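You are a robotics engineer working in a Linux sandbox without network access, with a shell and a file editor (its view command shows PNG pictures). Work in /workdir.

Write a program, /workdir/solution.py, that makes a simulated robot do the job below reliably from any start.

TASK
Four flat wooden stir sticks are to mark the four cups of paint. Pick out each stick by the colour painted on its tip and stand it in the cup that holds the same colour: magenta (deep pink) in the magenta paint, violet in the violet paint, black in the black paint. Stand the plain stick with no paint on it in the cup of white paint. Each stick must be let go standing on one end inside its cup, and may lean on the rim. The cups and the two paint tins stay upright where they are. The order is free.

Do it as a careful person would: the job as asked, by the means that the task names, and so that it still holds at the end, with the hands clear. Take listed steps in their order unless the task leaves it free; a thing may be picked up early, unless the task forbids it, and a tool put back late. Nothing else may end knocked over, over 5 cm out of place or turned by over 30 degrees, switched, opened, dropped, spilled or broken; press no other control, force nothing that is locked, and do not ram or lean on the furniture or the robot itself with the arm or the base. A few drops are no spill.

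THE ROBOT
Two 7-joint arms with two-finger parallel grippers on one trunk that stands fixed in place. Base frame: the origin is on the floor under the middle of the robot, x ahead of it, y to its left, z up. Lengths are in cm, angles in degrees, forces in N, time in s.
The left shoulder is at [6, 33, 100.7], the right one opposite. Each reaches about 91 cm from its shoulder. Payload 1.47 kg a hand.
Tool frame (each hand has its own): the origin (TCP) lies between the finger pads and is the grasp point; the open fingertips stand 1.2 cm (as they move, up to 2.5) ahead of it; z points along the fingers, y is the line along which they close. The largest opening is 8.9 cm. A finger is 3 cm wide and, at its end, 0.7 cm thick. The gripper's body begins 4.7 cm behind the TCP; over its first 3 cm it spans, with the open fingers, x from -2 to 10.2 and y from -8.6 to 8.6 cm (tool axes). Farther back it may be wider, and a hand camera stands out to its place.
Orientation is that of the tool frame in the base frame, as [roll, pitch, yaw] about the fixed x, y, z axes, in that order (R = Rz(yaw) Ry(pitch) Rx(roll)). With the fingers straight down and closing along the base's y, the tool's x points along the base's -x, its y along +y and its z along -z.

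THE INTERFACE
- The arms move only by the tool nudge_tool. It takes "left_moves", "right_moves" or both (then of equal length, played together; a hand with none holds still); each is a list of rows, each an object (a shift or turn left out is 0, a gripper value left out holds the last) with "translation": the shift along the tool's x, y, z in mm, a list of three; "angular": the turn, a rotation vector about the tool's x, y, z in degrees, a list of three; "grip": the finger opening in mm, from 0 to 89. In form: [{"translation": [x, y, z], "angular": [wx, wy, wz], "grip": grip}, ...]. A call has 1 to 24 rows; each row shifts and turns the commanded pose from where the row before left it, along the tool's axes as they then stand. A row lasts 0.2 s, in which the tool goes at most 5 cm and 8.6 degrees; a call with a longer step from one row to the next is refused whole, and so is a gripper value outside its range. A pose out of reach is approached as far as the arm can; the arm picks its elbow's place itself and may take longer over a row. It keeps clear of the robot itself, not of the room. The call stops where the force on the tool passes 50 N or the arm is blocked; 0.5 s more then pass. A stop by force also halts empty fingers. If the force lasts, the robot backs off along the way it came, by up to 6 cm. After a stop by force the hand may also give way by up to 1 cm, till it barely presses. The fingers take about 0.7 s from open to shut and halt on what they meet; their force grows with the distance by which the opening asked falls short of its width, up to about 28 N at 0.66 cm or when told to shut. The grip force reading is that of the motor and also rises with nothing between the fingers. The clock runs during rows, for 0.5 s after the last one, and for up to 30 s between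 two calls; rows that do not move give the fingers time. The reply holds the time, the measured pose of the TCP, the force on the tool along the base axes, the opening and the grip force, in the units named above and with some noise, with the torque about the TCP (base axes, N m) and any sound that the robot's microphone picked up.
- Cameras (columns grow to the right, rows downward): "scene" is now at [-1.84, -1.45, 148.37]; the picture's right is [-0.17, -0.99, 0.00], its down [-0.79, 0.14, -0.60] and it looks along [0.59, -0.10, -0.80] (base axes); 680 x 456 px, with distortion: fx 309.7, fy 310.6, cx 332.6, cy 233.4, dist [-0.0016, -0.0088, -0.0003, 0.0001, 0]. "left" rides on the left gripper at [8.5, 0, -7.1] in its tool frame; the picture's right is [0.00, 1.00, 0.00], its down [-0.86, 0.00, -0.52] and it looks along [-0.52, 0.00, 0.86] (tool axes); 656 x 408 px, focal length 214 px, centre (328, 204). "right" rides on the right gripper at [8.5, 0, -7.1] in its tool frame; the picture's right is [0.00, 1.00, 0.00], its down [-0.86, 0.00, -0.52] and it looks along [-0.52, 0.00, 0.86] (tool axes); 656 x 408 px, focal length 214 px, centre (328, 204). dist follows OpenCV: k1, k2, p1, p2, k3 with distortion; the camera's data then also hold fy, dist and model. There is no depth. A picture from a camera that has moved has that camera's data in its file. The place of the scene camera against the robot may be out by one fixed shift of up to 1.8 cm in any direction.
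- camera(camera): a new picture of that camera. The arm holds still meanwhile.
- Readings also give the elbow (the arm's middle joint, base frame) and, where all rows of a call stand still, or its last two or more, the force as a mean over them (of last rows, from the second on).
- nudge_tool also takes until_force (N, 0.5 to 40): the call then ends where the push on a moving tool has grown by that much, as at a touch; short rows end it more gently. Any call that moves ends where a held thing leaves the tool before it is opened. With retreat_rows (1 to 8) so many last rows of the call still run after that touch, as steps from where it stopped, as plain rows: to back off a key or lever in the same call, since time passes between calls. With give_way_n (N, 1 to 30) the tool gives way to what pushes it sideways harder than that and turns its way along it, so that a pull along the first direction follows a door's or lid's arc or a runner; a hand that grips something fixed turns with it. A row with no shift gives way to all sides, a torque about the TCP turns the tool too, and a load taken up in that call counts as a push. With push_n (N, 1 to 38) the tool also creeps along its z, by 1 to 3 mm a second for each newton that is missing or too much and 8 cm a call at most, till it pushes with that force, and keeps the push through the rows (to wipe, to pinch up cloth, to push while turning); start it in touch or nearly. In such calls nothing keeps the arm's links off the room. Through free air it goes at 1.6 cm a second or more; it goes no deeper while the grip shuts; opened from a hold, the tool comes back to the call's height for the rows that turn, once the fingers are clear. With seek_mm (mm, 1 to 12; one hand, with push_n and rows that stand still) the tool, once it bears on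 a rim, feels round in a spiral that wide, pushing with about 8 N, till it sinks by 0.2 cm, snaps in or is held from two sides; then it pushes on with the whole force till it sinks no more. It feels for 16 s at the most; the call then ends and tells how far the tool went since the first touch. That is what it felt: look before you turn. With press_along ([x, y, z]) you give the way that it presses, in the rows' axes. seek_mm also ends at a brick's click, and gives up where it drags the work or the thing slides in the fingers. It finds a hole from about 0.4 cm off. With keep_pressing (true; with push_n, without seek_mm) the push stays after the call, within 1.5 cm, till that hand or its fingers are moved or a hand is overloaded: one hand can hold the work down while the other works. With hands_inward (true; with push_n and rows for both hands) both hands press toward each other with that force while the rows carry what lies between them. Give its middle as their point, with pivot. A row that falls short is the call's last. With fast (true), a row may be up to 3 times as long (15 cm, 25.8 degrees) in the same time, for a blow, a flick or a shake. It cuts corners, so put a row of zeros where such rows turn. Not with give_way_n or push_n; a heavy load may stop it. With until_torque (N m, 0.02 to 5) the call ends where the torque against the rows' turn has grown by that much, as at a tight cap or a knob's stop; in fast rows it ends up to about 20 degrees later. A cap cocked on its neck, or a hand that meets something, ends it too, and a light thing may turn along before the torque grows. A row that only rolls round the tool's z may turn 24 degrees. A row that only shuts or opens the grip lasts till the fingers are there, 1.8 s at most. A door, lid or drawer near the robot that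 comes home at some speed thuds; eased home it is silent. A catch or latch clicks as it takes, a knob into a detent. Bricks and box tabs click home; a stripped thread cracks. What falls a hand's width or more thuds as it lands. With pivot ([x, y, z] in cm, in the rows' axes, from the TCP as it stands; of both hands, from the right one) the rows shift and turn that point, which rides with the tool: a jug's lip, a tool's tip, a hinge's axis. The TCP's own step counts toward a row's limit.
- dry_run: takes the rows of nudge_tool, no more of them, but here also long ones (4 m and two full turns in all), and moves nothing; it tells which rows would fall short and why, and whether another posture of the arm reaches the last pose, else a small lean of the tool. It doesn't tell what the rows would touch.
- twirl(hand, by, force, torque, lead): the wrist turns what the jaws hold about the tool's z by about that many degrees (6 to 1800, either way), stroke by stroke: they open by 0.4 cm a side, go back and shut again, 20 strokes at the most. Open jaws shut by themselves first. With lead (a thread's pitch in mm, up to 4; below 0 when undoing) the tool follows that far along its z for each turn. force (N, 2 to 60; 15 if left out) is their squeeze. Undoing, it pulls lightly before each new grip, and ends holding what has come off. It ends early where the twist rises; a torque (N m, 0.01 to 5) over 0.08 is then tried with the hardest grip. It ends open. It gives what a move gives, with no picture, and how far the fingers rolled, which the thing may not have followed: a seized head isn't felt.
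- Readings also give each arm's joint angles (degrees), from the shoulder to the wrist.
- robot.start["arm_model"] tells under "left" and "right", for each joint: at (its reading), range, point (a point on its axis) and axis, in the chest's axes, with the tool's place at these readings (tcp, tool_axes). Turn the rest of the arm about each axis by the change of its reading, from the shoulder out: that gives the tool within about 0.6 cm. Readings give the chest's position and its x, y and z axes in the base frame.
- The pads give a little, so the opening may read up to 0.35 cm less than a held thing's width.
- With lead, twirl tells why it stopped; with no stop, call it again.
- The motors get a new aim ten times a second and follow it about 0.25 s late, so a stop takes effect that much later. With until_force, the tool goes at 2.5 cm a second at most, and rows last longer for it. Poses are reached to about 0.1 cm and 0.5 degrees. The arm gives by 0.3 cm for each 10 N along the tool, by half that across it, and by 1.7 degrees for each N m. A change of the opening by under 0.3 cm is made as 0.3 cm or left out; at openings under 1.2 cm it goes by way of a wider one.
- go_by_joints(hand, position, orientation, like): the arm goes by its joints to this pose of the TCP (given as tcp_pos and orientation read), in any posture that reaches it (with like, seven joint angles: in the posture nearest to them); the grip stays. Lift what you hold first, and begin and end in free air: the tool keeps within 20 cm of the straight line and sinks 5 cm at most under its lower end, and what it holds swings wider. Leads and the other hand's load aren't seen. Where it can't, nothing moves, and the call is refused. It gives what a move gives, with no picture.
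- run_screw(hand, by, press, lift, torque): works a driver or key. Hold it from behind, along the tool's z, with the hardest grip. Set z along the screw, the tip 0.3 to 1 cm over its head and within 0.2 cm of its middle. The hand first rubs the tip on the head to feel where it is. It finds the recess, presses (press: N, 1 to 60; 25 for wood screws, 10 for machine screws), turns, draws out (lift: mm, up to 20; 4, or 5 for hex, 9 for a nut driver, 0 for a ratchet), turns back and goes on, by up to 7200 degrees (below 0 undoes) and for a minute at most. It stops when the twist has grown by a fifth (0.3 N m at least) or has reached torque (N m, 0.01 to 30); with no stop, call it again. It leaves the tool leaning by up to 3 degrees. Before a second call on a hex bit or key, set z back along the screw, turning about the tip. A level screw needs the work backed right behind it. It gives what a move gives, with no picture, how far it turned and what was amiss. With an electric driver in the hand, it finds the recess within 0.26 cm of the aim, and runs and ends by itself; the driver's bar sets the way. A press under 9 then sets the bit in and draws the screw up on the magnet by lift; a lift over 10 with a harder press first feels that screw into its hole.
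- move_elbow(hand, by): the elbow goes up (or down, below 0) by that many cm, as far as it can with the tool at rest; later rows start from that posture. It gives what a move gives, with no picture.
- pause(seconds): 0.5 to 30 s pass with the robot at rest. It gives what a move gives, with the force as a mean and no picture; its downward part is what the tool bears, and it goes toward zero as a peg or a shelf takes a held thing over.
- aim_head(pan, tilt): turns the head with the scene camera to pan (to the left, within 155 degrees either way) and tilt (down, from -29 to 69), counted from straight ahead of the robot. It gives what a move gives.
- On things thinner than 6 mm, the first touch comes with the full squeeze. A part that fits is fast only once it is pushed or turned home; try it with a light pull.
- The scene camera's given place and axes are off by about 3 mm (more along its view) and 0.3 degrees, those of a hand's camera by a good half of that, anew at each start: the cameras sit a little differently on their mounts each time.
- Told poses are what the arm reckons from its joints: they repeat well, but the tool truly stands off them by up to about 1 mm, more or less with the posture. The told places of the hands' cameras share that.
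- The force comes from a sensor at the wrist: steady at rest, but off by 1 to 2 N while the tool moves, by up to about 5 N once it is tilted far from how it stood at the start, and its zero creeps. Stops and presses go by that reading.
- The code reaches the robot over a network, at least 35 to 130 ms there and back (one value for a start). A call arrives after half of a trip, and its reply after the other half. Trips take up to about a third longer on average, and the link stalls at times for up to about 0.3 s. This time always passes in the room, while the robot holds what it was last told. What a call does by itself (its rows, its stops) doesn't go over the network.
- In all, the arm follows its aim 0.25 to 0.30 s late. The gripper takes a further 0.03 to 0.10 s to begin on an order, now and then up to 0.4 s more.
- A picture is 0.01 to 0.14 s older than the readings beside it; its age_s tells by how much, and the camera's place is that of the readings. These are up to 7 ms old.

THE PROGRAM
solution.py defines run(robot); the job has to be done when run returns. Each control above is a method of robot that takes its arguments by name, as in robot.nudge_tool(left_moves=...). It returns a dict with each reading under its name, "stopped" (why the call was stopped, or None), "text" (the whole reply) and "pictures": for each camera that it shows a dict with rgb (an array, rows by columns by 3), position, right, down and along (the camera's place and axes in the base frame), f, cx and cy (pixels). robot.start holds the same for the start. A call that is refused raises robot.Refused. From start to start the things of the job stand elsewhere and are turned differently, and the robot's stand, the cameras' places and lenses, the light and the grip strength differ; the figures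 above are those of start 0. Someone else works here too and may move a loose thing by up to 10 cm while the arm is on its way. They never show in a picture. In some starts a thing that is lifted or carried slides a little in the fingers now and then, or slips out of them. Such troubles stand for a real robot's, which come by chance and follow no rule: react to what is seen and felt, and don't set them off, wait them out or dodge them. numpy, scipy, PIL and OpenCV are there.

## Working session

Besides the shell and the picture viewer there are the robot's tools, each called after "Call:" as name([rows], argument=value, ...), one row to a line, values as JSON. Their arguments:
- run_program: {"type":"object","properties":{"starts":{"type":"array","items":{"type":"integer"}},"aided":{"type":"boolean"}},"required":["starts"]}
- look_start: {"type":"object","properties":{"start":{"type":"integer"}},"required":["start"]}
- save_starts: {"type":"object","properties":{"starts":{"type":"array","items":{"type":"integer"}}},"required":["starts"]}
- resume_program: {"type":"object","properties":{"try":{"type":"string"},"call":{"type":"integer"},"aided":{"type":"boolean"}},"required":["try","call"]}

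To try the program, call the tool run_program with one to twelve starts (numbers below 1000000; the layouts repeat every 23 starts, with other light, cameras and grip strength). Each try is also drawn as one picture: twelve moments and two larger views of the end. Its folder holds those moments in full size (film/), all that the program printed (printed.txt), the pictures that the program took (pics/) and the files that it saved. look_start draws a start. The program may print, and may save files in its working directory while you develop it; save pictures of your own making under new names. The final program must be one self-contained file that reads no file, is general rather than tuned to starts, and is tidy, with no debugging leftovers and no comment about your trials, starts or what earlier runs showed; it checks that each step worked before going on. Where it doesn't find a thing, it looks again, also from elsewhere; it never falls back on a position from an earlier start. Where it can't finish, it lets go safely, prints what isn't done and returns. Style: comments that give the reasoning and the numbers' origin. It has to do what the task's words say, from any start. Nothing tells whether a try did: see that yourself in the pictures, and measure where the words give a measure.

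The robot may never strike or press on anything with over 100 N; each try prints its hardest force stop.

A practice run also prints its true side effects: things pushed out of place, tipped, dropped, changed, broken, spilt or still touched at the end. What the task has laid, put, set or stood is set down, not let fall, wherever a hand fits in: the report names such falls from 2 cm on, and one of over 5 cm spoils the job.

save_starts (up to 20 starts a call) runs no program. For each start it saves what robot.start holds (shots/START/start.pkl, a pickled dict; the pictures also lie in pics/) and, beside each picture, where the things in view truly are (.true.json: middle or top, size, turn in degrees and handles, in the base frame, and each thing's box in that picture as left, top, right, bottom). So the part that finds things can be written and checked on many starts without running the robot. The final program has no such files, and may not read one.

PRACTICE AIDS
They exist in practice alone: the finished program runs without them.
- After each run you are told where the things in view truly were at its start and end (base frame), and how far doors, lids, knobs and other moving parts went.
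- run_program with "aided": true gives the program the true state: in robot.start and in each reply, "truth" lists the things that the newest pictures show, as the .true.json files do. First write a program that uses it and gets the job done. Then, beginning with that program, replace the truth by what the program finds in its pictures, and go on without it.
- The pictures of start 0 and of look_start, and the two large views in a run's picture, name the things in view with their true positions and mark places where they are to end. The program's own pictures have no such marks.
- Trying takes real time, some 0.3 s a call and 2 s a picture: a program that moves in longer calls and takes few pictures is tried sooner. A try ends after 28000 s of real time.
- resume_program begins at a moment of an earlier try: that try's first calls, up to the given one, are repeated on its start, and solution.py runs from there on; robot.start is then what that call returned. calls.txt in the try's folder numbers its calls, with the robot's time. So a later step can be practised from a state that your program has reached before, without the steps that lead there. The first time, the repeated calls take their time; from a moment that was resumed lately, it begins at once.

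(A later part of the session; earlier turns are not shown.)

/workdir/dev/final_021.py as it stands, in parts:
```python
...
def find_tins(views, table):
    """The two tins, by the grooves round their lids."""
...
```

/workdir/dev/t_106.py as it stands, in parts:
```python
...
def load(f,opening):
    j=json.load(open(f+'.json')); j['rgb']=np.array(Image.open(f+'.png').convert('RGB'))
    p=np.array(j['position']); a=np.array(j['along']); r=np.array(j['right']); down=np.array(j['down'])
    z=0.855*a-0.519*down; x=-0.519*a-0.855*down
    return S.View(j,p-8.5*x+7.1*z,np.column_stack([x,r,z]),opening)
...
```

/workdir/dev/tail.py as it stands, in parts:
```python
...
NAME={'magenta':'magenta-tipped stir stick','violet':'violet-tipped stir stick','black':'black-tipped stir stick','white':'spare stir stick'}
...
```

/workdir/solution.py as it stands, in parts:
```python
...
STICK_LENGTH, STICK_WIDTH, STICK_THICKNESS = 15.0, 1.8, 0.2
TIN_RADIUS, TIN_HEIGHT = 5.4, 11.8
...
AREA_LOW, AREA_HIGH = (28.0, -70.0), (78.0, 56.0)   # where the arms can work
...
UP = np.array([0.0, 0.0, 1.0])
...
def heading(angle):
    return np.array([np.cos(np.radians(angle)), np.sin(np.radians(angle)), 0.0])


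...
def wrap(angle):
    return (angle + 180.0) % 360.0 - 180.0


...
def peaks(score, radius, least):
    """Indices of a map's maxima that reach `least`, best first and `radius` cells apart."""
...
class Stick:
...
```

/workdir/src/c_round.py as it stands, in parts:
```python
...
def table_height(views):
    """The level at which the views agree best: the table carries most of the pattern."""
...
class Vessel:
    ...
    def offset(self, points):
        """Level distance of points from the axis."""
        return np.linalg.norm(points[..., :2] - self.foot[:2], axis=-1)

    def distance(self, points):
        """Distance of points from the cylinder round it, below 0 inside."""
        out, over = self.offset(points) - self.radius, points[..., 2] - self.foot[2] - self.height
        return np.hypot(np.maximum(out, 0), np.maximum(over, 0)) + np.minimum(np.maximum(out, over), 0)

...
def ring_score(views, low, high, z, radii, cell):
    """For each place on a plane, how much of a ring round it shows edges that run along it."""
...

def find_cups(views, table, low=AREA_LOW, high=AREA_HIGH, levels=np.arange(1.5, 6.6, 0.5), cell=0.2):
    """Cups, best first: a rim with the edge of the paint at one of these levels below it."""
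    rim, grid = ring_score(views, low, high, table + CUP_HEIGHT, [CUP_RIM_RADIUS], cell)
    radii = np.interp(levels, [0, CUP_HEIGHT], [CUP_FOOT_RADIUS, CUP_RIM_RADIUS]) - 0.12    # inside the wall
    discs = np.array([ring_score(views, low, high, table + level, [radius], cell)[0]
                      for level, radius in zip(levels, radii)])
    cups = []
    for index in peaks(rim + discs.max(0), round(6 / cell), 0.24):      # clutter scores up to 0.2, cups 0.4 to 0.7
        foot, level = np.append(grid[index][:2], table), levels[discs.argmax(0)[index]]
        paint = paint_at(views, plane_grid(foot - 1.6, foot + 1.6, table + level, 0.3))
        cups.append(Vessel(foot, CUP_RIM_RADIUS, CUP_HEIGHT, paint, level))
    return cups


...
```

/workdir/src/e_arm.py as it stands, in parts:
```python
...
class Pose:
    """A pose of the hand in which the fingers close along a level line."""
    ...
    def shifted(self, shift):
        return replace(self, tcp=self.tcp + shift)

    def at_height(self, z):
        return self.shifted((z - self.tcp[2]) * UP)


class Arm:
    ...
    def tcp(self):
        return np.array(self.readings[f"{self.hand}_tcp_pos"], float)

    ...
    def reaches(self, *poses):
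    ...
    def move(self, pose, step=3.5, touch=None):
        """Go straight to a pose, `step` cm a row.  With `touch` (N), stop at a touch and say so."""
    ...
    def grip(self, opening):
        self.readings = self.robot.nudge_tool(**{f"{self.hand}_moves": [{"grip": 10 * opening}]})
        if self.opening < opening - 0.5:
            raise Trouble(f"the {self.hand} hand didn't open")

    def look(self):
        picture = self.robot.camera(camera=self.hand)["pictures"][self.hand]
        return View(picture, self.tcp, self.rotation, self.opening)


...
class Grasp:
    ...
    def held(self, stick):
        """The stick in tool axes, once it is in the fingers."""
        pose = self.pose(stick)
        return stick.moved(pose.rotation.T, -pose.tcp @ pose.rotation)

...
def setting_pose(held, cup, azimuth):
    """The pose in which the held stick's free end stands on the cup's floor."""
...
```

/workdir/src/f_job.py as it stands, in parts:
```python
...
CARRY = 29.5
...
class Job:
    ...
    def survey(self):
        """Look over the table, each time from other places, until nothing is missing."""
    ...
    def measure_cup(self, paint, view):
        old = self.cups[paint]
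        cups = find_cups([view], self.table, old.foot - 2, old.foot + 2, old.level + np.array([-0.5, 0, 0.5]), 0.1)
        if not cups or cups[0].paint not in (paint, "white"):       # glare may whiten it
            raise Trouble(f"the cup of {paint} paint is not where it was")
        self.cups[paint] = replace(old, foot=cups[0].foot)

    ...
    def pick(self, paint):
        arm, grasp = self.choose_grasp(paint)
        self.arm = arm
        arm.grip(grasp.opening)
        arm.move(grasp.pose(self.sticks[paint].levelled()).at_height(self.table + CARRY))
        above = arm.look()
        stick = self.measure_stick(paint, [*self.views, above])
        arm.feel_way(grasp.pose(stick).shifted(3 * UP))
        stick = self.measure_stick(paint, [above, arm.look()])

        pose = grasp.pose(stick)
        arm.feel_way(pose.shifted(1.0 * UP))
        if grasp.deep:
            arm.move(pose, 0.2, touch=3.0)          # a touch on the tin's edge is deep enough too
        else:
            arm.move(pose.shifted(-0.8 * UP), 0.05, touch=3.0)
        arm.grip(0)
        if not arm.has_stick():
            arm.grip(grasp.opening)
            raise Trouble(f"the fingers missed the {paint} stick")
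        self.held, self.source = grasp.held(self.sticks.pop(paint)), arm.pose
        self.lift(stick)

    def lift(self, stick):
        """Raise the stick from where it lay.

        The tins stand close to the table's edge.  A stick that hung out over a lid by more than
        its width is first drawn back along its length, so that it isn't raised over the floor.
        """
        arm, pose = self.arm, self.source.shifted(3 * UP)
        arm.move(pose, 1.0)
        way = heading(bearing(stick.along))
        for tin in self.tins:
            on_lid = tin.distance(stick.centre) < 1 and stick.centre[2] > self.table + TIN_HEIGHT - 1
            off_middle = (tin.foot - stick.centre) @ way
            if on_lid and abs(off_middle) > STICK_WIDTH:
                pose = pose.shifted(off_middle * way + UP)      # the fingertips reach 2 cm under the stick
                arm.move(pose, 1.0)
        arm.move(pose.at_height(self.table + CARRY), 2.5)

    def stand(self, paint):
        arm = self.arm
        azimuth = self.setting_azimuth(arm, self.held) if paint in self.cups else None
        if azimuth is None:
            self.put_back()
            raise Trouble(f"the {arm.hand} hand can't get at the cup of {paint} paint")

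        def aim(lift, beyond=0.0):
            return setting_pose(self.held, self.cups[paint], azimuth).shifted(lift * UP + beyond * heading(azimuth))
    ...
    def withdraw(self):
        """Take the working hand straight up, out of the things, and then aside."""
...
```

```bash
cd /workdir; python - <<'EOF'
p='src/c_round.py'
s=open(p).read()
old='''def find_cups(views, table, low=AREA_LOW, high=AREA_HIGH, levels=np.arange(1.5, 6.6, 0.5), cell=0.2):
    """Cups, best first: a rim with the edge of the paint at one of these levels below it."""
'''
new='''def find_cups(views, table, low=AREA_LOW, high=AREA_HIGH, levels=np.arange(1.5, 6.6, 0.5), cell=0.2, least=0.24):
    """Cups, best first: a rim with the edge of the paint at one of these levels below it.

    In plain view a cup scores 0.3 to 0.7, and the best of a whole table's clutter 0.2.
    """
'''
assert old in s; s=s.replace(old,new)
old='''round(6 / cell), 0.24):      # clutter scores up to 0.2, cups 0.4 to 0.7
'''
assert old in s; s=s.replace(old,'''round(6 / cell), least):
''')
open(p,'w').write(s)

p='src/f_job.py'
s=open(p).read()
old='''        cups = find_cups([view], self.table, old.foot - 2, old.foot + 2, old.level + np.array([-0.5, 0, 0.5]), 0.1)
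'''
new='''        # The held stick hides a third of the rim, and so small a patch holds little clutter.
        cups = find_cups([view], self.table, old.foot - 2, old.foot + 2, old.level + np.array([-0.5, 0, 0.5]),
                         cell=0.1, least=0.17)
'''
assert old in s; s=s.replace(old,new)
a=s.index('    def lift(self, stick):'); b=s.index('    def stand(self, paint):')
s=s[:a]+'''    def way_up(self, stick):
        """The poses by which the stick in the fingers is raised from where it lies.

        The tins stand close to the table's edge, and the higher a stick is when it slips, the
        farther it bounces.  So one on a lid is kept over the lid's middle and tipped as it rises,
        with its free end 2 to 3 cm above the lid.
        """
        clear = self.source.shifted(3 * UP)
        tin = next((tin for tin in self.tins if tin.distance(stick.centre) < 1
                    and stick.centre[2] > self.table + TIN_HEIGHT - 1), None)
        if tin is None:
            return [clear, clear.at_height(self.table + CARRY)]
        way = heading(clear.azimuth)
        off_middle = (tin.foot - stick.centre) @ way
        poses = [clear]
        if abs(off_middle) > STICK_WIDTH:
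            poses.append(clear.shifted(off_middle * way + UP))      # the fingertips reach 2 cm under the stick
        tipped = setting_pose(self.held, tin, clear.azimuth)
        middle = tipped.tcp + tipped.rotation @ self.held.centre
        tipped = tipped.shifted(stick.centre + off_middle * way - middle).at_height(self.table + CARRY)
        for share in (1.0, 0.75, 0.5, 0.25):                        # as far as the arm reaches
            pose = poses[-1].toward(tipped, share)
            if self.arm.reaches(*poses, pose):
                return [*poses, pose]
        return [*poses, poses[-1].at_height(self.table + CARRY)]

'''+s[b:]
old='''        self.lift(stick)
'''
new='''        *low, high = self.way_up(stick)
        for pose in low:
            arm.move(pose, 1.0)
        arm.move(high, 2.5)
'''
assert old in s; s=s.replace(old,new)
open(p,'w').write(s)

p='src/e_arm.py'
s=open(p).read()
old='''        return self.shifted((z - self.tcp[2]) * UP)
'''
new=old+'''
    def toward(self, other, share):
        """Part of the way to another pose that faces the same way."""
        return Pose(self.tcp + share * (other.tcp - self.tcp), self.azimuth,
                    self.pitch + share * (other.pitch - self.pitch))
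'''
assert old in s; s=s.replace(old,new)
open(p,'w').write(s)
EOF
dev/mk.sh final
cat > dev/t_surv.py <<'EOF'
import sys, glob, numpy as np
sys.path.insert(0,'/workdir'); sys.path.insert(0,'/workdir/dev')
import solution as S
from t_106 import load
from multiprocessing import Pool
def one(d):
    import cv2; cv2.setNumThreads(1)
    fs=[f[:-4] for f in sorted(glob.glob(d+'/pics/*.png')) if '000_' not in f]
    V=[load(f,8.9) for f in fs[:4]]; table=S.table_height(V); res=[]
    for W in (V,[load(f,8.9) for f in fs[-4:]]):
        rim,grid=S.ring_score(W,S.AREA_LOW,S.AREA_HIGH,table+S.CUP_HEIGHT,[S.CUP_RIM_RADIUS],0.2)
        L=np.arange(1.5,6.6,0.5)
        s=rim+np.max([S.ring_score(W,S.AREA_LOW,S.AREA_HIGH,table+l,[np.interp(l,[0,7.1],[2.5,3.5])-0.12],0.2)[0] for l in L],0)
        pk=[s[i] for i in S.peaks(s,30,0.05)[:5]]; res+=pk[3:5]
    t=np.max([S.ring_score(V,S.AREA_LOW,S.AREA_HIGH,table+S.TIN_HEIGHT+dz,[3.6,5.4],0.2)[0] for dz in(-.9,-.45,0)],0)
    return res+[t[i] for i in S.peaks(t,50,0.0)[1:3]]
if __name__=='__main__':
    D=sorted(glob.glob('runs/017_*')+glob.glob('runs/019_*')+glob.glob('runs/021_*'))
    with Pool(4) as P: R=np.array(P.map(one,D))
    print('4th cup, clutter (first); 4th cup, clutter (last); 2nd tin, clutter')
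    print(np.percentile(R,[0,10,50,90,100],axis=0).round(3))
EOF
timeout 550 python dev/t_surv.py
cat > dev/lifts.py <<'EOF'


# ---- experiment: let go part way up, by either way of lifting, and note where the stick lands
def _truth(arm,name):
    rep=arm.robot.camera(camera=arm.hand)
    return next((t for t in rep['truth'] if t['name']==name),None)
_way_up=Job.way_up
_rng=np.random.default_rng(int(_time.time()*1e3)%10**6)
_info={}
def _way2(self,stick):
    *low,high=_way_up(self,stick); v=_rng.choice(VARIANTS); f=_rng.uniform(0.35,1)
    if v=='L': high=low[-1].at_height(self.table+CARRY)
    else: high=high.shifted(float(v[1:])*heading(high.azimuth))
    _info.update(v=v,f=f,tip=high.pitch-low[-1].pitch)
    return [*low,low[-1].toward(high,f)]
Job.way_up=_way2
def _work(self):
    self.survey()
    for paint in ('black','violet','magenta','white'):
        for k in range(6):
            if paint not in self.sticks: break
            s=self.sticks[paint]; tin=min(self.tins,key=lambda t:t.offset(s.centre)); before=s.centre-tin.foot
            try:
                self.pick(paint)
                self.arm.grip(3.3); self.held=None
            except Trouble as e:
                print('X',paint,e); 
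                if 'held thing' not in str(e): self.withdraw(); break
                _info['v']+='*'; self.held=None
            arm=self.arm
            arm.move(arm.pose.at_height(self.table+CARRY+3)); arm.move(Pose(np.array([tin.foot[0]-8,tin.foot[1],108.5]),0.0,68.0))
            t=_truth(arm,NAME[paint]); after=np.array(t['centre'])-tin.foot if t else None
            print('LAND',_info['v'],'%.2f tip %.0f'%(_info['f'],_info['tip']),before[:2].round(1).tolist(),after.round(1).tolist() if t else None,t and (t['yaw'],t['tilt']))
            if not t or after[2]<11 or abs(after[1])>3.5 or abs(wrap(2*t['yaw']))>70: self.withdraw(); break
            self.sticks[paint]=Stick(np.array(t['centre'],float),heading(t['yaw']),heading(t['yaw']+90),paint)
            self.views=[arm.look()]
        else:
            try: Job.way_up=_way_up; self.pick(paint); self.stand(paint)
            except Trouble as e: print('X',e); self.held=None
            Job.way_up=_way2; self.withdraw()
Job.work=_work
VARIANTS=['L','T0','T-1','T1']
EOF
dev/mk.sh dev/lifts.py
```

```text
1089 solution.py
4th cup, clutter (first); 4th cup, clutter (last); 2nd tin, clutter
[[0.346 0.141 0.205 0.152 0.076 0.029]
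 [0.373 0.146 0.255 0.159 0.08  0.033]
 [0.412 0.156 0.301 0.182 0.085 0.035]
 [0.493 0.172 0.331 0.207 0.092 0.038]
 [0.508 0.176 0.345 0.275 0.1   0.04 ]]
1183 solution.py
```

Call:
run_program(starts=[1,4,8,11,12,16], aided=true)

```text
start 1: the program ran to its end; ended at 168 s after 129 calls; force stops 0; side effects: stick on the floor; spare stick on the floor; picture: runs/022_start1/film.png
truly, at the start (base frame, cm): magenta-tipped stir stick middle [56.7, 35.0, 87.9], turned 0.0 degrees; cup of magenta paint middle [46.5, 16.9, 79.6], turned -41.0 degrees; violet-tipped stir stick middle [54.7, -37.0, 87.9], turned 0.0 degrees; cup of violet paint middle [45.8, -13.2, 79.6], turned 55.0 degrees; black-tipped stir stick middle [57.0, 31.0, 87.9], turned 0.0 degrees; cup of black paint middle [48.8, 2.0, 79.6], turned 167.0 degrees; spare stir stick middle [55.0, -41.0, 87.9], turned 0.0 degrees; cup of white paint middle [53.9, -25.6, 79.6], turned -148.0 degrees; wood stain tin middle [55.0, -38.5, 81.9], turned -90.0 degrees; primer tin middle [57.0, 33.5, 81.9], turned -90.0 degrees; new canvas middle [76.5, -22.0, 78.0], turned -87.0 degrees
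truly, at the end (base frame, cm): magenta-tipped stir stick middle [49.7, 43.2, 76.1], turned 23.0 degrees; cup of magenta paint middle [46.5, 16.9, 79.6], turned -41.0 degrees; violet-tipped stir stick middle [52.8, -44.3, 0.1], turned -27.0 degrees; cup of violet paint middle [45.8, -13.2, 79.6], turned 55.0 degrees; black-tipped stir stick middle [53.6, 30.1, 87.9], turned -8.0 degrees; cup of black paint middle [48.8, 2.0, 79.6], turned 167.0 degrees; cup of white paint middle [53.9, -25.6, 79.6], turned -148.0 degrees; wood stain tin middle [55.0, -38.5, 81.9], turned -90.0 degrees; primer tin middle [57.1, 33.4, 81.9], turned -90.0 degrees; spirit level middle [68.5, -51.0, 78.6], turned -90.0 degrees
truly, parts that move: paint tray turns from 0 (shut) to 360 (open) degrees: 0 at the start, 0 to 0 on the way, 0 at the end

start 4: the program ran to its end; ended at 324 s after 241 calls; force stops 0; side effects: stick on the floor; stick on the floor; spare stick on the floor; picture: runs/022_start4/film.png
truly, at the start (base frame, cm): magenta-tipped stir stick middle [56.7, 24.7, 87.9], turned 0.0 degrees; cup of magenta paint middle [46.0, 7.0, 79.6], turned 112.0 degrees; violet-tipped stir stick middle [54.7, -47.3, 87.9], turned 0.0 degrees; cup of violet paint middle [45.2, -17.3, 79.6], turned -15.0 degrees; black-tipped stir stick middle [57.0, 20.7, 87.9], turned 0.0 degrees; cup of black paint middle [50.0, -6.1, 79.6], turned -171.0 degrees; spare stir stick middle [55.0, -51.3, 87.9], turned 0.0 degrees; cup of white paint middle [48.2, -30.4, 79.6], turned 23.0 degrees; primer tin middle [57.0, 23.2, 81.9], turned -90.0 degrees
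truly, at the end (base frame, cm): magenta-tipped stir stick middle [15.3, 24.6, 0.1], turned -175.0 degrees; cup of magenta paint middle [46.0, 7.0, 79.6], turned 112.0 degrees; violet-tipped stir stick middle [53.2, -51.4, 0.1], turned -38.0 degrees; cup of violet paint middle [45.2, -17.3, 79.6], turned -15.0 degrees; black-tipped stir stick middle [51.1, 14.5, 76.1], turned -79.0 degrees; cup of black paint middle [50.0, -6.1, 79.6], turned -171.0 degrees; cup of white paint middle [48.2, -30.4, 79.6], turned 23.0 degrees; wood stain tin middle [55.0, -48.9, 81.9], turned -89.0 degrees; primer tin middle [57.0, 23.2, 81.9], turned -90.0 degrees; spirit level middle [68.5, -56.0, 78.6], turned -90.0 degrees
truly, parts that move: paint tray turns from 0 (shut) to 360 (open) degrees: 0 at the start, 0 to 0 on the way, 0 at the end

start 8: the program ran to its end; ended at 207 s after 160 calls; force stops 0; side effects: stick on the floor; stick was dropped, not set down; picture: runs/022_start8/film.png
truly, at the start (base frame, cm): magenta-tipped stir stick middle [56.7, 26.9, 87.9], turned 0.0 degrees; cup of magenta paint middle [44.2, 13.8, 79.6], turned -136.0 degrees; violet-tipped stir stick middle [54.7, -45.1, 87.9], turned 0.0 degrees; cup of violet paint middle [45.9, -17.1, 79.6], turned 109.0 degrees; black-tipped stir stick middle [57.0, 22.9, 87.9], turned 0.0 degrees; cup of black paint middle [46.6, 0.4, 79.6], turned 143.0 degrees; spare stir stick middle [55.0, -49.1, 87.9], turned 0.0 degrees; cup of white paint middle [46.3, -34.8, 79.6], turned 101.0 degrees; wood stain tin middle [55.0, -46.6, 81.9], turned -90.0 degrees
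truly, at the end (base frame, cm): magenta-tipped stir stick middle [58.3, 26.5, 87.9], turned 10.0 degrees; cup of magenta paint middle [44.2, 13.8, 79.6], turned -136.0 degrees; violet-tipped stir stick middle [35.0, -31.9, 0.1], turned 2.0 degrees; cup of violet paint middle [45.9, -17.1, 79.6], turned 109.0 degrees; black-tipped stir stick middle [59.4, 22.6, 87.9], turned -6.0 degrees; cup of black paint middle [46.6, 0.4, 79.6], turned 143.0 degrees; spare stir stick middle [52.4, -58.5, 76.1], turned -56.0 degrees; cup of white paint middle [46.3, -34.8, 79.6], turned 101.0 degrees; wood stain tin middle [55.0, -46.6, 81.9], turned -90.0 degrees; primer tin middle [57.0, 25.4, 81.9], turned -90.0 degrees; spirit level middle [68.5, -51.0, 78.6], turned -90.0 degrees
truly, parts that move: paint tray turns from 0 (shut) to 360 (open) degrees: 0 at the start, 0 to 0 on the way, 0 at the end

start 11: the program ran to its end; ended at 375 s after 262 calls; force stops 0; side effects: spare stick on the floor; picture: runs/022_start11/film.png
truly, at the start (base frame, cm): magenta-tipped stir stick middle [56.7, 26.1, 87.9], turned 0.0 degrees; cup of magenta paint middle [46.2, 8.8, 79.6], turned 41.0 degrees; violet-tipped stir stick middle [54.7, -45.9, 87.9], turned 0.0 degrees; cup of violet paint middle [55.2, -13.8, 79.6], turned 177.0 degrees; black-tipped stir stick middle [57.0, 22.1, 87.9], turned 0.0 degrees; cup of black paint middle [50.1, -3.3, 79.6], turned 43.0 degrees; spare stir stick middle [55.0, -49.9, 87.9], turned 0.0 degrees; cup of white paint middle [46.9, -28.4, 79.6], turned 100.0 degrees; primer tin middle [57.0, 24.6, 81.9], turned -90.0 degrees; wood stain tin middle [55.0, -47.4, 81.9], turned -90.0 degrees
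truly, at the end (base frame, cm): magenta-tipped stir stick middle [43.8, 8.5, 82.4], turned 0.0 degrees; cup of magenta paint middle [46.2, 8.8, 79.6], turned 41.0 degrees; violet-tipped stir stick middle [47.3, -46.2, 76.1], turned 98.0 degrees; cup of violet paint middle [55.2, -13.8, 79.6], turned 177.0 degrees; black-tipped stir stick middle [60.0, 13.1, 76.1], turned 60.0 degrees; cup of black paint middle [50.1, -3.3, 79.6], turned 43.0 degrees; spare stir stick middle [45.0, -67.6, 0.1], turned -179.0 degrees; cup of white paint middle [46.9, -28.4, 79.6], turned 100.0 degrees; wood stain tin middle [55.0, -47.4, 81.9], turned -90.0 degrees; primer tin middle [57.0, 24.6, 81.9], turned -90.0 degrees; spirit level middle [68.5, -56.0, 78.6], turned -90.0 degrees
truly, parts that move: paint tray turns from 0 (shut) to 360 (open) degrees: 0 at the start, 0 to 0 on the way, 0 at the end; medium pump slides from 0 (shut) to 13 (open) mm: -0 at the start, -0 to -0 on the way, -0 at the end

start 12: the program ran to its end; ended at 457 s after 348 calls; force stops 0; side effects: stick on the floor; stick on the floor; stick on the floor; stick was dropped, not set down; picture: runs/022_start12/film.png
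truly, at the start (base frame, cm): magenta-tipped stir stick middle [56.7, 27.8, 87.9], turned 0.0 degrees; cup of magenta paint middle [50.6, 15.1, 79.6], turned -159.0 degrees; violet-tipped stir stick middle [54.7, -44.2, 87.9], turned 0.0 degrees; cup of violet paint middle [48.7, -13.3, 79.6], turned 174.0 degrees; black-tipped stir stick middle [57.0, 23.8, 87.9], turned 0.0 degrees; cup of black paint middle [53.6, 0.7, 79.6], turned -2.0 degrees; spare stir stick middle [55.0, -48.2, 87.9], turned 0.0 degrees; cup of white paint middle [44.3, -29.5, 79.6], turned 104.0 degrees; primer tin middle [57.0, 26.3, 81.9], turned -90.0 degrees; wood stain tin middle [55.0, -45.7, 81.9], turned -90.0 degrees
truly, at the end (base frame, cm): magenta-tipped stir stick middle [47.0, 35.1, 0.1], turned 27.0 degrees; cup of magenta paint middle [50.6, 15.1, 79.6], turned -159.0 degrees; cup of violet paint middle [48.7, -13.3, 79.6], turned 174.0 degrees; black-tipped stir stick middle [12.9, 24.1, 2.7], turned -168.0 degrees; cup of black paint middle [53.6, 0.7, 79.6], turned -2.0 degrees; spare stir stick middle [41.8, -29.4, 82.5], turned -4.0 degrees; cup of white paint middle [44.3, -29.5, 79.6], turned 105.0 degrees; wood stain tin middle [55.0, -45.8, 81.9], turned -89.0 degrees; primer tin middle [57.0, 26.3, 81.9], turned -90.0 degrees; spirit level middle [68.5, -56.0, 78.6], turned -90.0 degrees
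truly, parts that move: paint tray turns from 0 (shut) to 360 (open) degrees: 0 at the start, 0 to 0 on the way, 0 at the end

start 16: the program ran to its end; ended at 250 s after 171 calls; force stops 0; side effects: stick on the floor; picture: runs/022_start16/film.png
truly, at the start (base frame, cm): magenta-tipped stir stick middle [56.7, 32.3, 87.9], turned 0.0 degrees; cup of magenta paint middle [45.3, 21.6, 79.6], turned -50.0 degrees; violet-tipped stir stick middle [54.7, -39.7, 87.9], turned 0.0 degrees; cup of violet paint middle [45.3, -8.8, 79.6], turned -164.0 degrees; black-tipped stir stick middle [57.0, 28.3, 87.9], turned 0.0 degrees; cup of black paint middle [50.6, 1.8, 79.6], turned 80.0 degrees; spare stir stick middle [55.0, -43.7, 87.9], turned 0.0 degrees; cup of white paint middle [51.1, -21.5, 79.6], turned -95.0 degrees; primer tin middle [57.0, 30.8, 81.9], turned -90.0 degrees; wood stain tin middle [55.0, -41.2, 81.9], turned -90.0 degrees
truly, at the end (base frame, cm): magenta-tipped stir stick middle [57.8, 32.6, 87.9], turned 5.0 degrees; cup of magenta paint middle [45.3, 21.6, 79.6], turned -50.0 degrees; violet-tipped stir stick middle [55.3, -38.4, 87.9], turned 8.0 degrees; cup of violet paint middle [45.3, -8.8, 79.6], turned -164.0 degrees; black-tipped stir stick middle [36.4, 37.2, 0.1], turned -3.0 degrees; cup of black paint middle [50.6, 1.8, 79.6], turned 80.0 degrees; spare stir stick middle [54.3, -45.1, 87.9], turned -15.0 degrees; cup of white paint middle [51.1, -21.5, 79.6], turned -95.0 degrees; wood stain tin middle [55.0, -41.2, 81.9], turned -90.0 degrees; primer tin middle [57.0, 30.8, 81.9], turned -90.0 degrees; spirit level middle [68.5, -51.0, 78.6], turned -90.0 degrees
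truly, parts that move: paint tray turns from 0 (shut) to 360 (open) degrees: 0 at the start, 0 to 0 on the way, 0 at the end; dial turns from 0 (shut) to 355 (open) degrees: 0 at the start, 0 to 0 on the way, 0 at the end
```

```bash
cd /workdir; grep -h '^LAND' runs/022_*/printed.txt | sort -k2,2 -k3,3n | cut -c6- | tr -d ',[]()'; grep -h '^X\|Error' runs/022_*/printed.txt | cut -c1-100
```

```text
L 0.35 tip 0 -0.4 1.9 -0.5 2.0 11.8 21.0 0
L 0.43 tip 0 -0.2 1.3 -0.1 0.9 11.6 16.0 0
L 0.44 tip 0 -0.2 1.2 -0.8 1.2 11.6 -1.0 0
L 0.46 tip 0 -3.1 1.6 -0.3 1.1 11.8 12.0 0
L 0.59 tip 0 0.6 -2.6 0.5 -2.6 11.6 -9.0 0
L 0.63 tip 0 -3.7 -2.1 -0.9 -2.8 11.6 -17.0 0
L 0.64 tip 0 0.0 -3.4 0.0 -3.4 11.8 -13.0 0
L 0.65 tip 0 0.3 -3.1 -0.3 -3.7 12.0 -15.0 0
L 0.77 tip 0 -0.1 1.3 -0.1 1.1 12.0 7.0 0
L 0.83 tip 0 0.2 -2.3 0.3 -2.6 11.6 -6.0 0
L 0.89 tip 0 -0.6 -3.2 -0.5 -3.3 11.6 -14.0 0
L 0.93 tip 0 -0.5 1.4 -0.1 1.3 12.0 3.0 0
T-1 0.44 tip 58 -3.3 0.4 -0.9 1.5 11.6 26.0 1
T-1 0.45 tip 57 -0.0 -2.1 -0.4 -2.3 12.2 -4.0 0
T-1 0.51 tip 57 -0.9 -2.8 -0.7 -3.1 11.6 -23.0 0
T-1 0.51 tip 58 0.1 -2.6 0.1 -2.9 12.0 -5.0 0
T-1 0.52 tip 58 1.7 1.8 0.7 1.6 12.0 11.0 0
T-1 0.54 tip 58 -0.2 1.4 0.8 1.8 12.0 5.0 0
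T-1 0.60 tip 58 0.1 -2.9 0.0 -3.4 11.8 -8.0 0
T-1 0.64 tip 58 0.0 -2.8 -0.6 -3.2 11.6 -10.0 0
T-1 0.72 tip 57 -0.1 -2.1 -1.2 -1.0 12.2 -16.0 3
T-1 0.75 tip 57 -0.5 -3.3 -4.2 -2.2 11.6 -14.0 0
T-1 0.78 tip 57 0.0 -3.4 -21.4 -20.6 -76.1 -116.0 180
T-1 0.84 tip 58 0.1 -2.9 -2.4 -11.9 0.1 -56.0 180
T-1 0.88 tip 57 -0.2 2.4 -2.4 -5.1 -75.6 -27.0 0
T-1 0.98 tip 58 -0.4 -2.3 -31.5 -37.7 -75.6 -38.0 180
T-1* 0.39 tip 57 -3.1 0.6 -3.3 0.4 11.6 23.0 0
T0 0.39 tip 57 0.0 -2.4 0.6 -2.6 11.6 -3.0 0
T0 0.39 tip 57 0.8 2.7 0.3 2.8 11.6 23.0 0
T0 0.72 tip 58 1.0 2.3 -3.1 0.6 11.6 23.0 0
T0 0.73 tip 57 0.0 -2.4 0.9 -3.5 11.8 -18.0 0
T0 0.75 tip 58 -4.2 -2.2 -3.7 -2.1 11.6 -14.0 0
T0 0.76 tip 58 -0.2 1.5 -2.3 1.5 12.0 1.0 0
T0 0.88 tip 58 -0.5 2.0 -41.7 1.4 -76.1 -175.0 0
T0 0.91 tip 58 -0.2 1.4 -19.8 14.7 -75.9 2.0 0
T0 0.94 tip 58 0.3 2.8 -10.0 8.9 -76.2 27.0 0
T0 0.96 tip 57 0.0 -2.6 -20.6 6.4 -75.9 -3.0 180
T0 0.99 tip 58 -0.8 1.2 -29.7 8.2 -76.2 -122.0 0
T0* 0.80 tip 57 -0.3 1.9 -0.2 2.4 12.2 0.0 0
T1 0.41 tip 57 -0.9 1.5 -0.1 2.1 11.6 28.0 0
T1 0.43 tip 58 -0.1 1.1 1.3 1.2 12.0 10.0 0
T1 0.47 tip 58 -2.4 1.6 1.8 2.2 11.6 8.0 0
T1 0.48 tip 58 -0.3 1.6 1.7 1.8 11.8 8.0 0
T1 0.63 tip 57 -0.1 -2.6 2.1 -3.6 12.0 -12.0 0
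T1 0.69 tip 57 1.8 2.2 0.8 2.7 11.6 20.0 0
T1 0.71 tip 57 -2.3 1.5 1.7 1.8 12.0 9.0 0
T1 0.75 tip 58 1.7 1.8 -0.4 1.9 11.8 11.0 0
T1 0.77 tip 57 -0.3 1.6 1.2 2.1 11.6 8.0 0
T1 0.82 tip 57 -0.0 1.1 -2.6 1.3 11.8 -1.0 0
T1 0.85 tip 58 -0.3 1.6 -2.4 1.6 11.6 0.0 0
T1 0.86 tip 58 -2.6 1.3 -3.1 1.6 11.8 -3.0 0
T1 0.88 tip 57 -0.3 1.1 -1.8 -3.2 -76.1 -38.0 180
T1 0.88 tip 57 0.5 -2.6 -42.5 -3.7 -73.0 -138.0 154
T1 0.88 tip 58 0.1 -2.7 -10.0 -20.4 -76.2 -179.0 180
T1* 0.67 tip 58 0.3 -2.6 3.0 -11.3 -0.2 60.0 0
T1* 0.70 tip 58 1.2 2.1 1.0 2.3 11.6 22.0 0
T1* 0.75 tip 57 0.1 -2.4 0.2 -2.3 11.6 0.0 0
T1* 0.81 tip 58 0.2 -2.3 0.3 -3.1 12.0 -7.0 0
X black the fingers missed the black stick
X violet stopped in row 6 (right hand): the held thing left the tool; the commanded pose is now the 
X magenta the magenta stick is not where it was
X black stopped in row 4 (left hand): the held thing left the tool; the commanded pose is now the me
X black stopped in row 6 (left hand): the held thing left the tool; the commanded pose is now the me
X violet the fingers missed the violet stick
X magenta stopped in row 3 (left hand): the held thing left the tool; the commanded pose is now the 
X magenta stopped in row 3 (left hand): the held thing left the tool; the commanded pose is now the 
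X violet the fingers missed the violet stick
X magenta the left hand met something on its way
X white stopped in row 6 (right hand): the held thing left the tool; the commanded pose is now the m
X magenta the fingers missed the magenta stick
```

```bash
cd /workdir; for f in runs/022_*/printed.txt; do grep -B7 '^X.*\(missed\|met\)' $f | sed 's/ q=.*//; s/Grasp(//' | grep -v '^  azim\|^   !' | cut -c1-130 | tail -n +1 | grep -v 'stick [0-9]*[02468] xx'; done | head -44
cat > dev/t_surv2.py <<'EOF'
import sys, glob, numpy as np
sys.path.insert(0,'/workdir'); sys.path.insert(0,'/workdir/dev')
import final_021 as S, t_106; t_106.S=S
from t_106 import load
from multiprocessing import Pool
def one(d):
    import cv2; cv2.setNumThreads(1)
    fs=[f[:-4] for f in sorted(glob.glob(d+'/pics/*.png')) if '000_' not in f]
    V=[load(f,8.9) for f in fs[:4]]; table=S.table_height(V); cups=S.find_cups(V,table); tins=S.find_tins(V,table)
    W=[load(f,8.9) for f in fs[-4:]]
    rim,grid=S.ring_score(W,S.AREA_LOW,S.AREA_HIGH,table+S.CUP_HEIGHT,[S.CUP_RIM_RADIUS],0.2)
    s=rim+np.max([S.ring_score(W,S.AREA_LOW,S.AREA_HIGH,table+l,[np.interp(l,[0,7.1],[2.5,3.5])-0.12],0.2)[0] for l in np.arange(1.5,6.6,0.5)],0)
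    out=[]
    for i in S.peaks(s,30,0.05)[:7]:
        c=min(cups,key=lambda c:c.offset(grid[i]))
        if c.offset(grid[i])<1.5:
            if s[i]<0.255: out.append('%s %.2f'%(c.paint,s[i]))
        elif s[i]>0.2: out.append('CLUTTER %.2f tin %.1f cup %.1f'%(s[i],min(t.offset(grid[i]) for t in tins),c.offset(grid[i])))
    return d[5:],out
if __name__=='__main__':
    D=sorted(glob.glob('runs/017_*')+glob.glob('runs/019_*')+glob.glob('runs/021_*'))
    with Pool(4) as P:
        for d,o in P.map(one,D):
            if o: print(d,o)
EOF
timeout 500 python dev/t_surv2.py
```

```text
  stick 5 black sc 0.86 c [57.25 31.09 87.72] yaw -0.2 rise 0.0  ERR [ 0.25  0.09 -0.18] true yaw 0.0 tilt 0
LAND T-1 0.72 tip 57 [-0.1, -2.1] [-1.2, -1.0, 12.2] (-16.0, 3)
GRASP black left end=-1, slant=50, inset=2.0, deep=False, opening=3.3)
  stick 7 black sc 0.76 c [56.44 32.26 87.81] yaw -15.9 rise 0.0  ERR [ 0.24  0.06 -0.19] true yaw -16.0 tilt 3
  stick 8 black sc 0.79 c [56.47 32.2  87.65] yaw -16.2 rise 0.0  ERR [ 0.27 -0.   -0.35] true yaw -16.0 tilt 3
   t=61.5 left move step 0.05 touch 3.0->True at [50.82 33.86 90.62] err [0.05 0.01 1.02] az -16 pitch 50
X black the fingers missed the black stick
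  stick 13 violet sc 0.89 c [ 54.83 -45.89  87.74] yaw -0.1 rise 0.0  ERR [ 0.13  0.01 -0.16] true yaw 0.0 tilt 0
LAND L 0.43 tip 0 [-0.2, 1.3] [-0.1, 0.9, 11.6] (16.0, 0)
GRASP violet right end=-1, slant=50, inset=2.0, deep=False, opening=3.3)
  stick 15 violet sc 0.87 c [ 54.95 -46.28  87.8 ] yaw 15.6 rise 0.0  ERR [ 0.05  0.02 -0.1 ] true yaw 16.0 tilt 0
  stick 16 violet sc 0.88 c [ 54.96 -46.29  87.82] yaw 15.6 rise 0.0  ERR [ 0.06  0.01 -0.08] true yaw 16.0 tilt 0
   t=140.8 right move step 0.05 touch 3.0->True at [ 49.28 -47.88  90.79] err [0.04 0.01 1.02] az 16 pitch 50
X violet the fingers missed the violet stick
   t=120.3 right move step 0.05 touch 3.0->True at [ 50.34 -40.58  90.63] err [0.07 0.03 0.75] az 9 pitch 50
LAND T-1 0.52 tip 58 [1.7, 1.8] [0.7, 1.6, 12.0] (11.0, 0)
GRASP violet right end=-1, slant=50, inset=2.0, deep=False, opening=3.3)
  stick 15 violet sc 0.89 c [ 55.2  -39.88  87.83] yaw 10.6 rise 0.0  ERR [-0.1  -0.08 -0.07] true yaw 11.0 tilt 0
  stick 16 violet sc 0.91 c [ 55.17 -39.94  87.83] yaw 10.5 rise 0.0  ERR [-0.13 -0.14 -0.07] true yaw 11.0 tilt 0
   t=145.0 right move step 0.05 touch 3.0->True at [ 49.37 -40.99  90.78] err [0.04 0.03 0.99] az 10 pitch 50
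X violet the fingers missed the violet stick
--
  stick 18 magenta sc 0.91 c [57.   32.38 87.16] yaw -0.7 rise 0.0  ERR [ 0.3   0.08 -0.74] true yaw 0.0 tilt 0
LAND T-1 0.54 tip 58 [-0.2, 1.4] [0.8, 1.8, 12.0] (5.0, 0)
GRASP magenta left end=-1, slant=56, inset=1.8, deep=True, opening=3.3)
  stick 20 magenta sc 0.91 c [57.7  32.66 87.33] yaw 4.5 rise 0.0  ERR [-0.1   0.06 -0.57] true yaw 5.0 tilt 0
  stick 21 magenta sc 0.89 c [57.84 32.7  87.16] yaw 4.2 rise 0.0  ERR [ 0.04  0.1  -0.74] true yaw 5.0 tilt 0
   t=187.5 left move step 0.8 touch 3.0->True at [49.59 32.12 89.48] err [0.05 0.04 0.21] az 4 pitch 56
X magenta the left hand met something on its way
  stick 15 magenta sc 0.92 c [56.92 26.45 87.85] yaw 6.7 rise 0.0  ERR [ 0.02 -0.05 -0.05] true yaw 7.0 tilt 0
LAND T1 0.43 tip 58 [-0.1, 1.1] [1.3, 1.2, 12.0] (10.0, 0)
GRASP magenta left end=-1, slant=50, inset=2.0, deep=False, opening=3.3)
  stick 17 magenta sc 0.90 c [58.28 26.57 87.81] yaw 9.8 rise 0.0  ERR [-0.02 -0.03 -0.09] true yaw 10.0 tilt 0
  stick 18 magenta sc 0.90 c [58.31 26.58 87.84] yaw 9.7 rise 0.0  ERR [ 0.01 -0.02 -0.06] true yaw 10.0 tilt 0
   t=152.9 left move step 0.05 touch 3.0->True at [52.49 25.5  90.86] err [ 0.04 -0.08  1.06] az 10 pitch 50
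X magenta the fingers missed the magenta stick
017_start16 ['violet 0.20']
017_start19 ['CLUTTER 0.21 tin 3.2 cup 18.8']
017_start20 ['CLUTTER 0.20 tin 2.9 cup 14.5']
017_start22 ['CLUTTER 0.22 tin 4.6 cup 16.9']
019_start92 ['CLUTTER 0.20 tin 4.4 cup 18.0']
019_start94 ['CLUTTER 0.21 tin 5.2 cup 16.8']
019_start96 ['CLUTTER 0.20 tin 5.4 cup 25.0']
019_start97 ['CLUTTER 0.20 tin 5.2 cup 22.1']
019_start98 ['black 0.25']
019_start99 ['black 0.22', 'magenta 0.21']
021_start106 ['CLUTTER 0.27 tin 2.0 cup 22.2']
021_start107 ['CLUTTER 0.29 tin 5.4 cup 20.3']
021_start108 ['violet 0.23']
021_start115 ['CLUTTER 0.20 tin 2.5 cup 15.6']
```

```bash
cd /workdir; cat > dev/t_shallow.py <<'EOF'
import glob,re,sys,numpy as np
for f in sorted(glob.glob('runs/'+(sys.argv[1] if len(sys.argv)>1 else '0*')+'/printed.txt')):
    L=[l for l in open(f).read().splitlines() if l.strip()]
    tins=[]
    for i,l in enumerate(L):
        if l.startswith('SURVEY') and 'tins' in l: tins=[np.array(t.split(),float) for t in re.findall(r'\[([-\d. ]+)\]',l[l.index('tins'):l.index('cups')])]
        if l.startswith('GRASP') and 'deep=False' in l:
            blk=[]
            for m in L[i+1:]:
                if m.startswith(('GRASP','SURVEY','LAND','STOOD')): break
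                blk.append(m)
            st=[m for m in blk if m.startswith('  stick')]
            t=[m for m in blk if 'step 0.05 touch 3.0' in m]
            if not t: continue
            c=np.array(re.search(r'c \[([-\d. ]+)\]',st[-1])[1].split(),float); yaw=float(re.search(r'yaw ([-\d.]+)',st[-1])[1])
            g=re.search(r'end=(-?1), slant=(\d+), inset=([\d.]+).*opening=([\d.]+)',l).groups()
            p=c[:2]+int(g[0])*(7.5-float(g[2]))*np.array([np.cos(np.radians(yaw)),np.sin(np.radians(yaw))])
            r=min(np.linalg.norm(p-x) for x in tins) if tins else -1
            err=re.search(r'err \[([-\d. ]+)\]',t[0])[1].split()[2]
            print(f[5:16],'z %.0f'%c[2],*g,'r %.1f'%r if c[2]>85 else '','err',err,'MISS' if any('missed' in m for m in blk) else 'ok')
EOF
python dev/t_shallow.py
```

```text
009_start0/ z 88 -1 66 3.0 3.3 r 5.1 err 0.87 ok
010_start4/ z 88 1 50 4.0 3.3 r 4.6 err 0.79 ok
010_start5/ z 88 1 50 4.0 3.3 r 4.3 err 0.93 ok
015_start71 z 76 1 58 2.0 3.3  err 1.29 ok
015_start72 z 76 -1 50 2.0 3.3  err 0.64 ok
015_start74 z 76 -1 50 2.0 3.3  err 0.77 ok
016_start78 z 87 -1 50 2.0 3.3 r 6.1 err 0.98 ok
022_start1/ z 88 -1 50 2.0 3.3 r 6.2 err 1.02 MISS
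022_start11 z 88 -1 50 2.0 3.3 r 5.7 err 0.67 ok
022_start11 z 88 -1 50 2.0 3.3 r 5.4 err 1.02 MISS
022_start11 z 88 -1 50 2.0 3.3 r 4.5 err 0.5 ok
022_start11 z 88 -1 50 2.0 3.3 r 4.2 err 0.54 ok
022_start11 z 88 1 50 2.0 3.3 r 6.5 err 0.79 ok
022_start12 z 88 -1 50 2.0 3.3 r 5.3 err 0.82 ok
022_start12 z 88 -1 50 2.0 3.3 r 3.9 err 0.72 ok
022_start12 z 88 -1 50 2.0 3.3 r 4.4 err 0.67 ok
022_start12 z 88 -1 50 2.0 3.3 r 4.8 err 0.74 ok
022_start16 z 88 -1 50 2.0 3.3 r 4.0 err 0.75 ok
022_start16 z 88 -1 50 2.0 3.3 r 4.9 err 0.99 MISS
022_start16 z 88 1 50 2.0 3.3 r 5.9 err 0.54 ok
022_start16 z 88 -1 50 2.0 3.3 r 5.9 err 0.58 ok
022_start4/ z 88 -1 50 2.0 3.3 r 5.6 err 0.93 ok
022_start4/ z 88 -1 50 2.0 3.3 r 4.0 err 0.79 ok
022_start8/ z 88 -1 50 2.0 3.3 r 4.1 err 1.06 MISS
```

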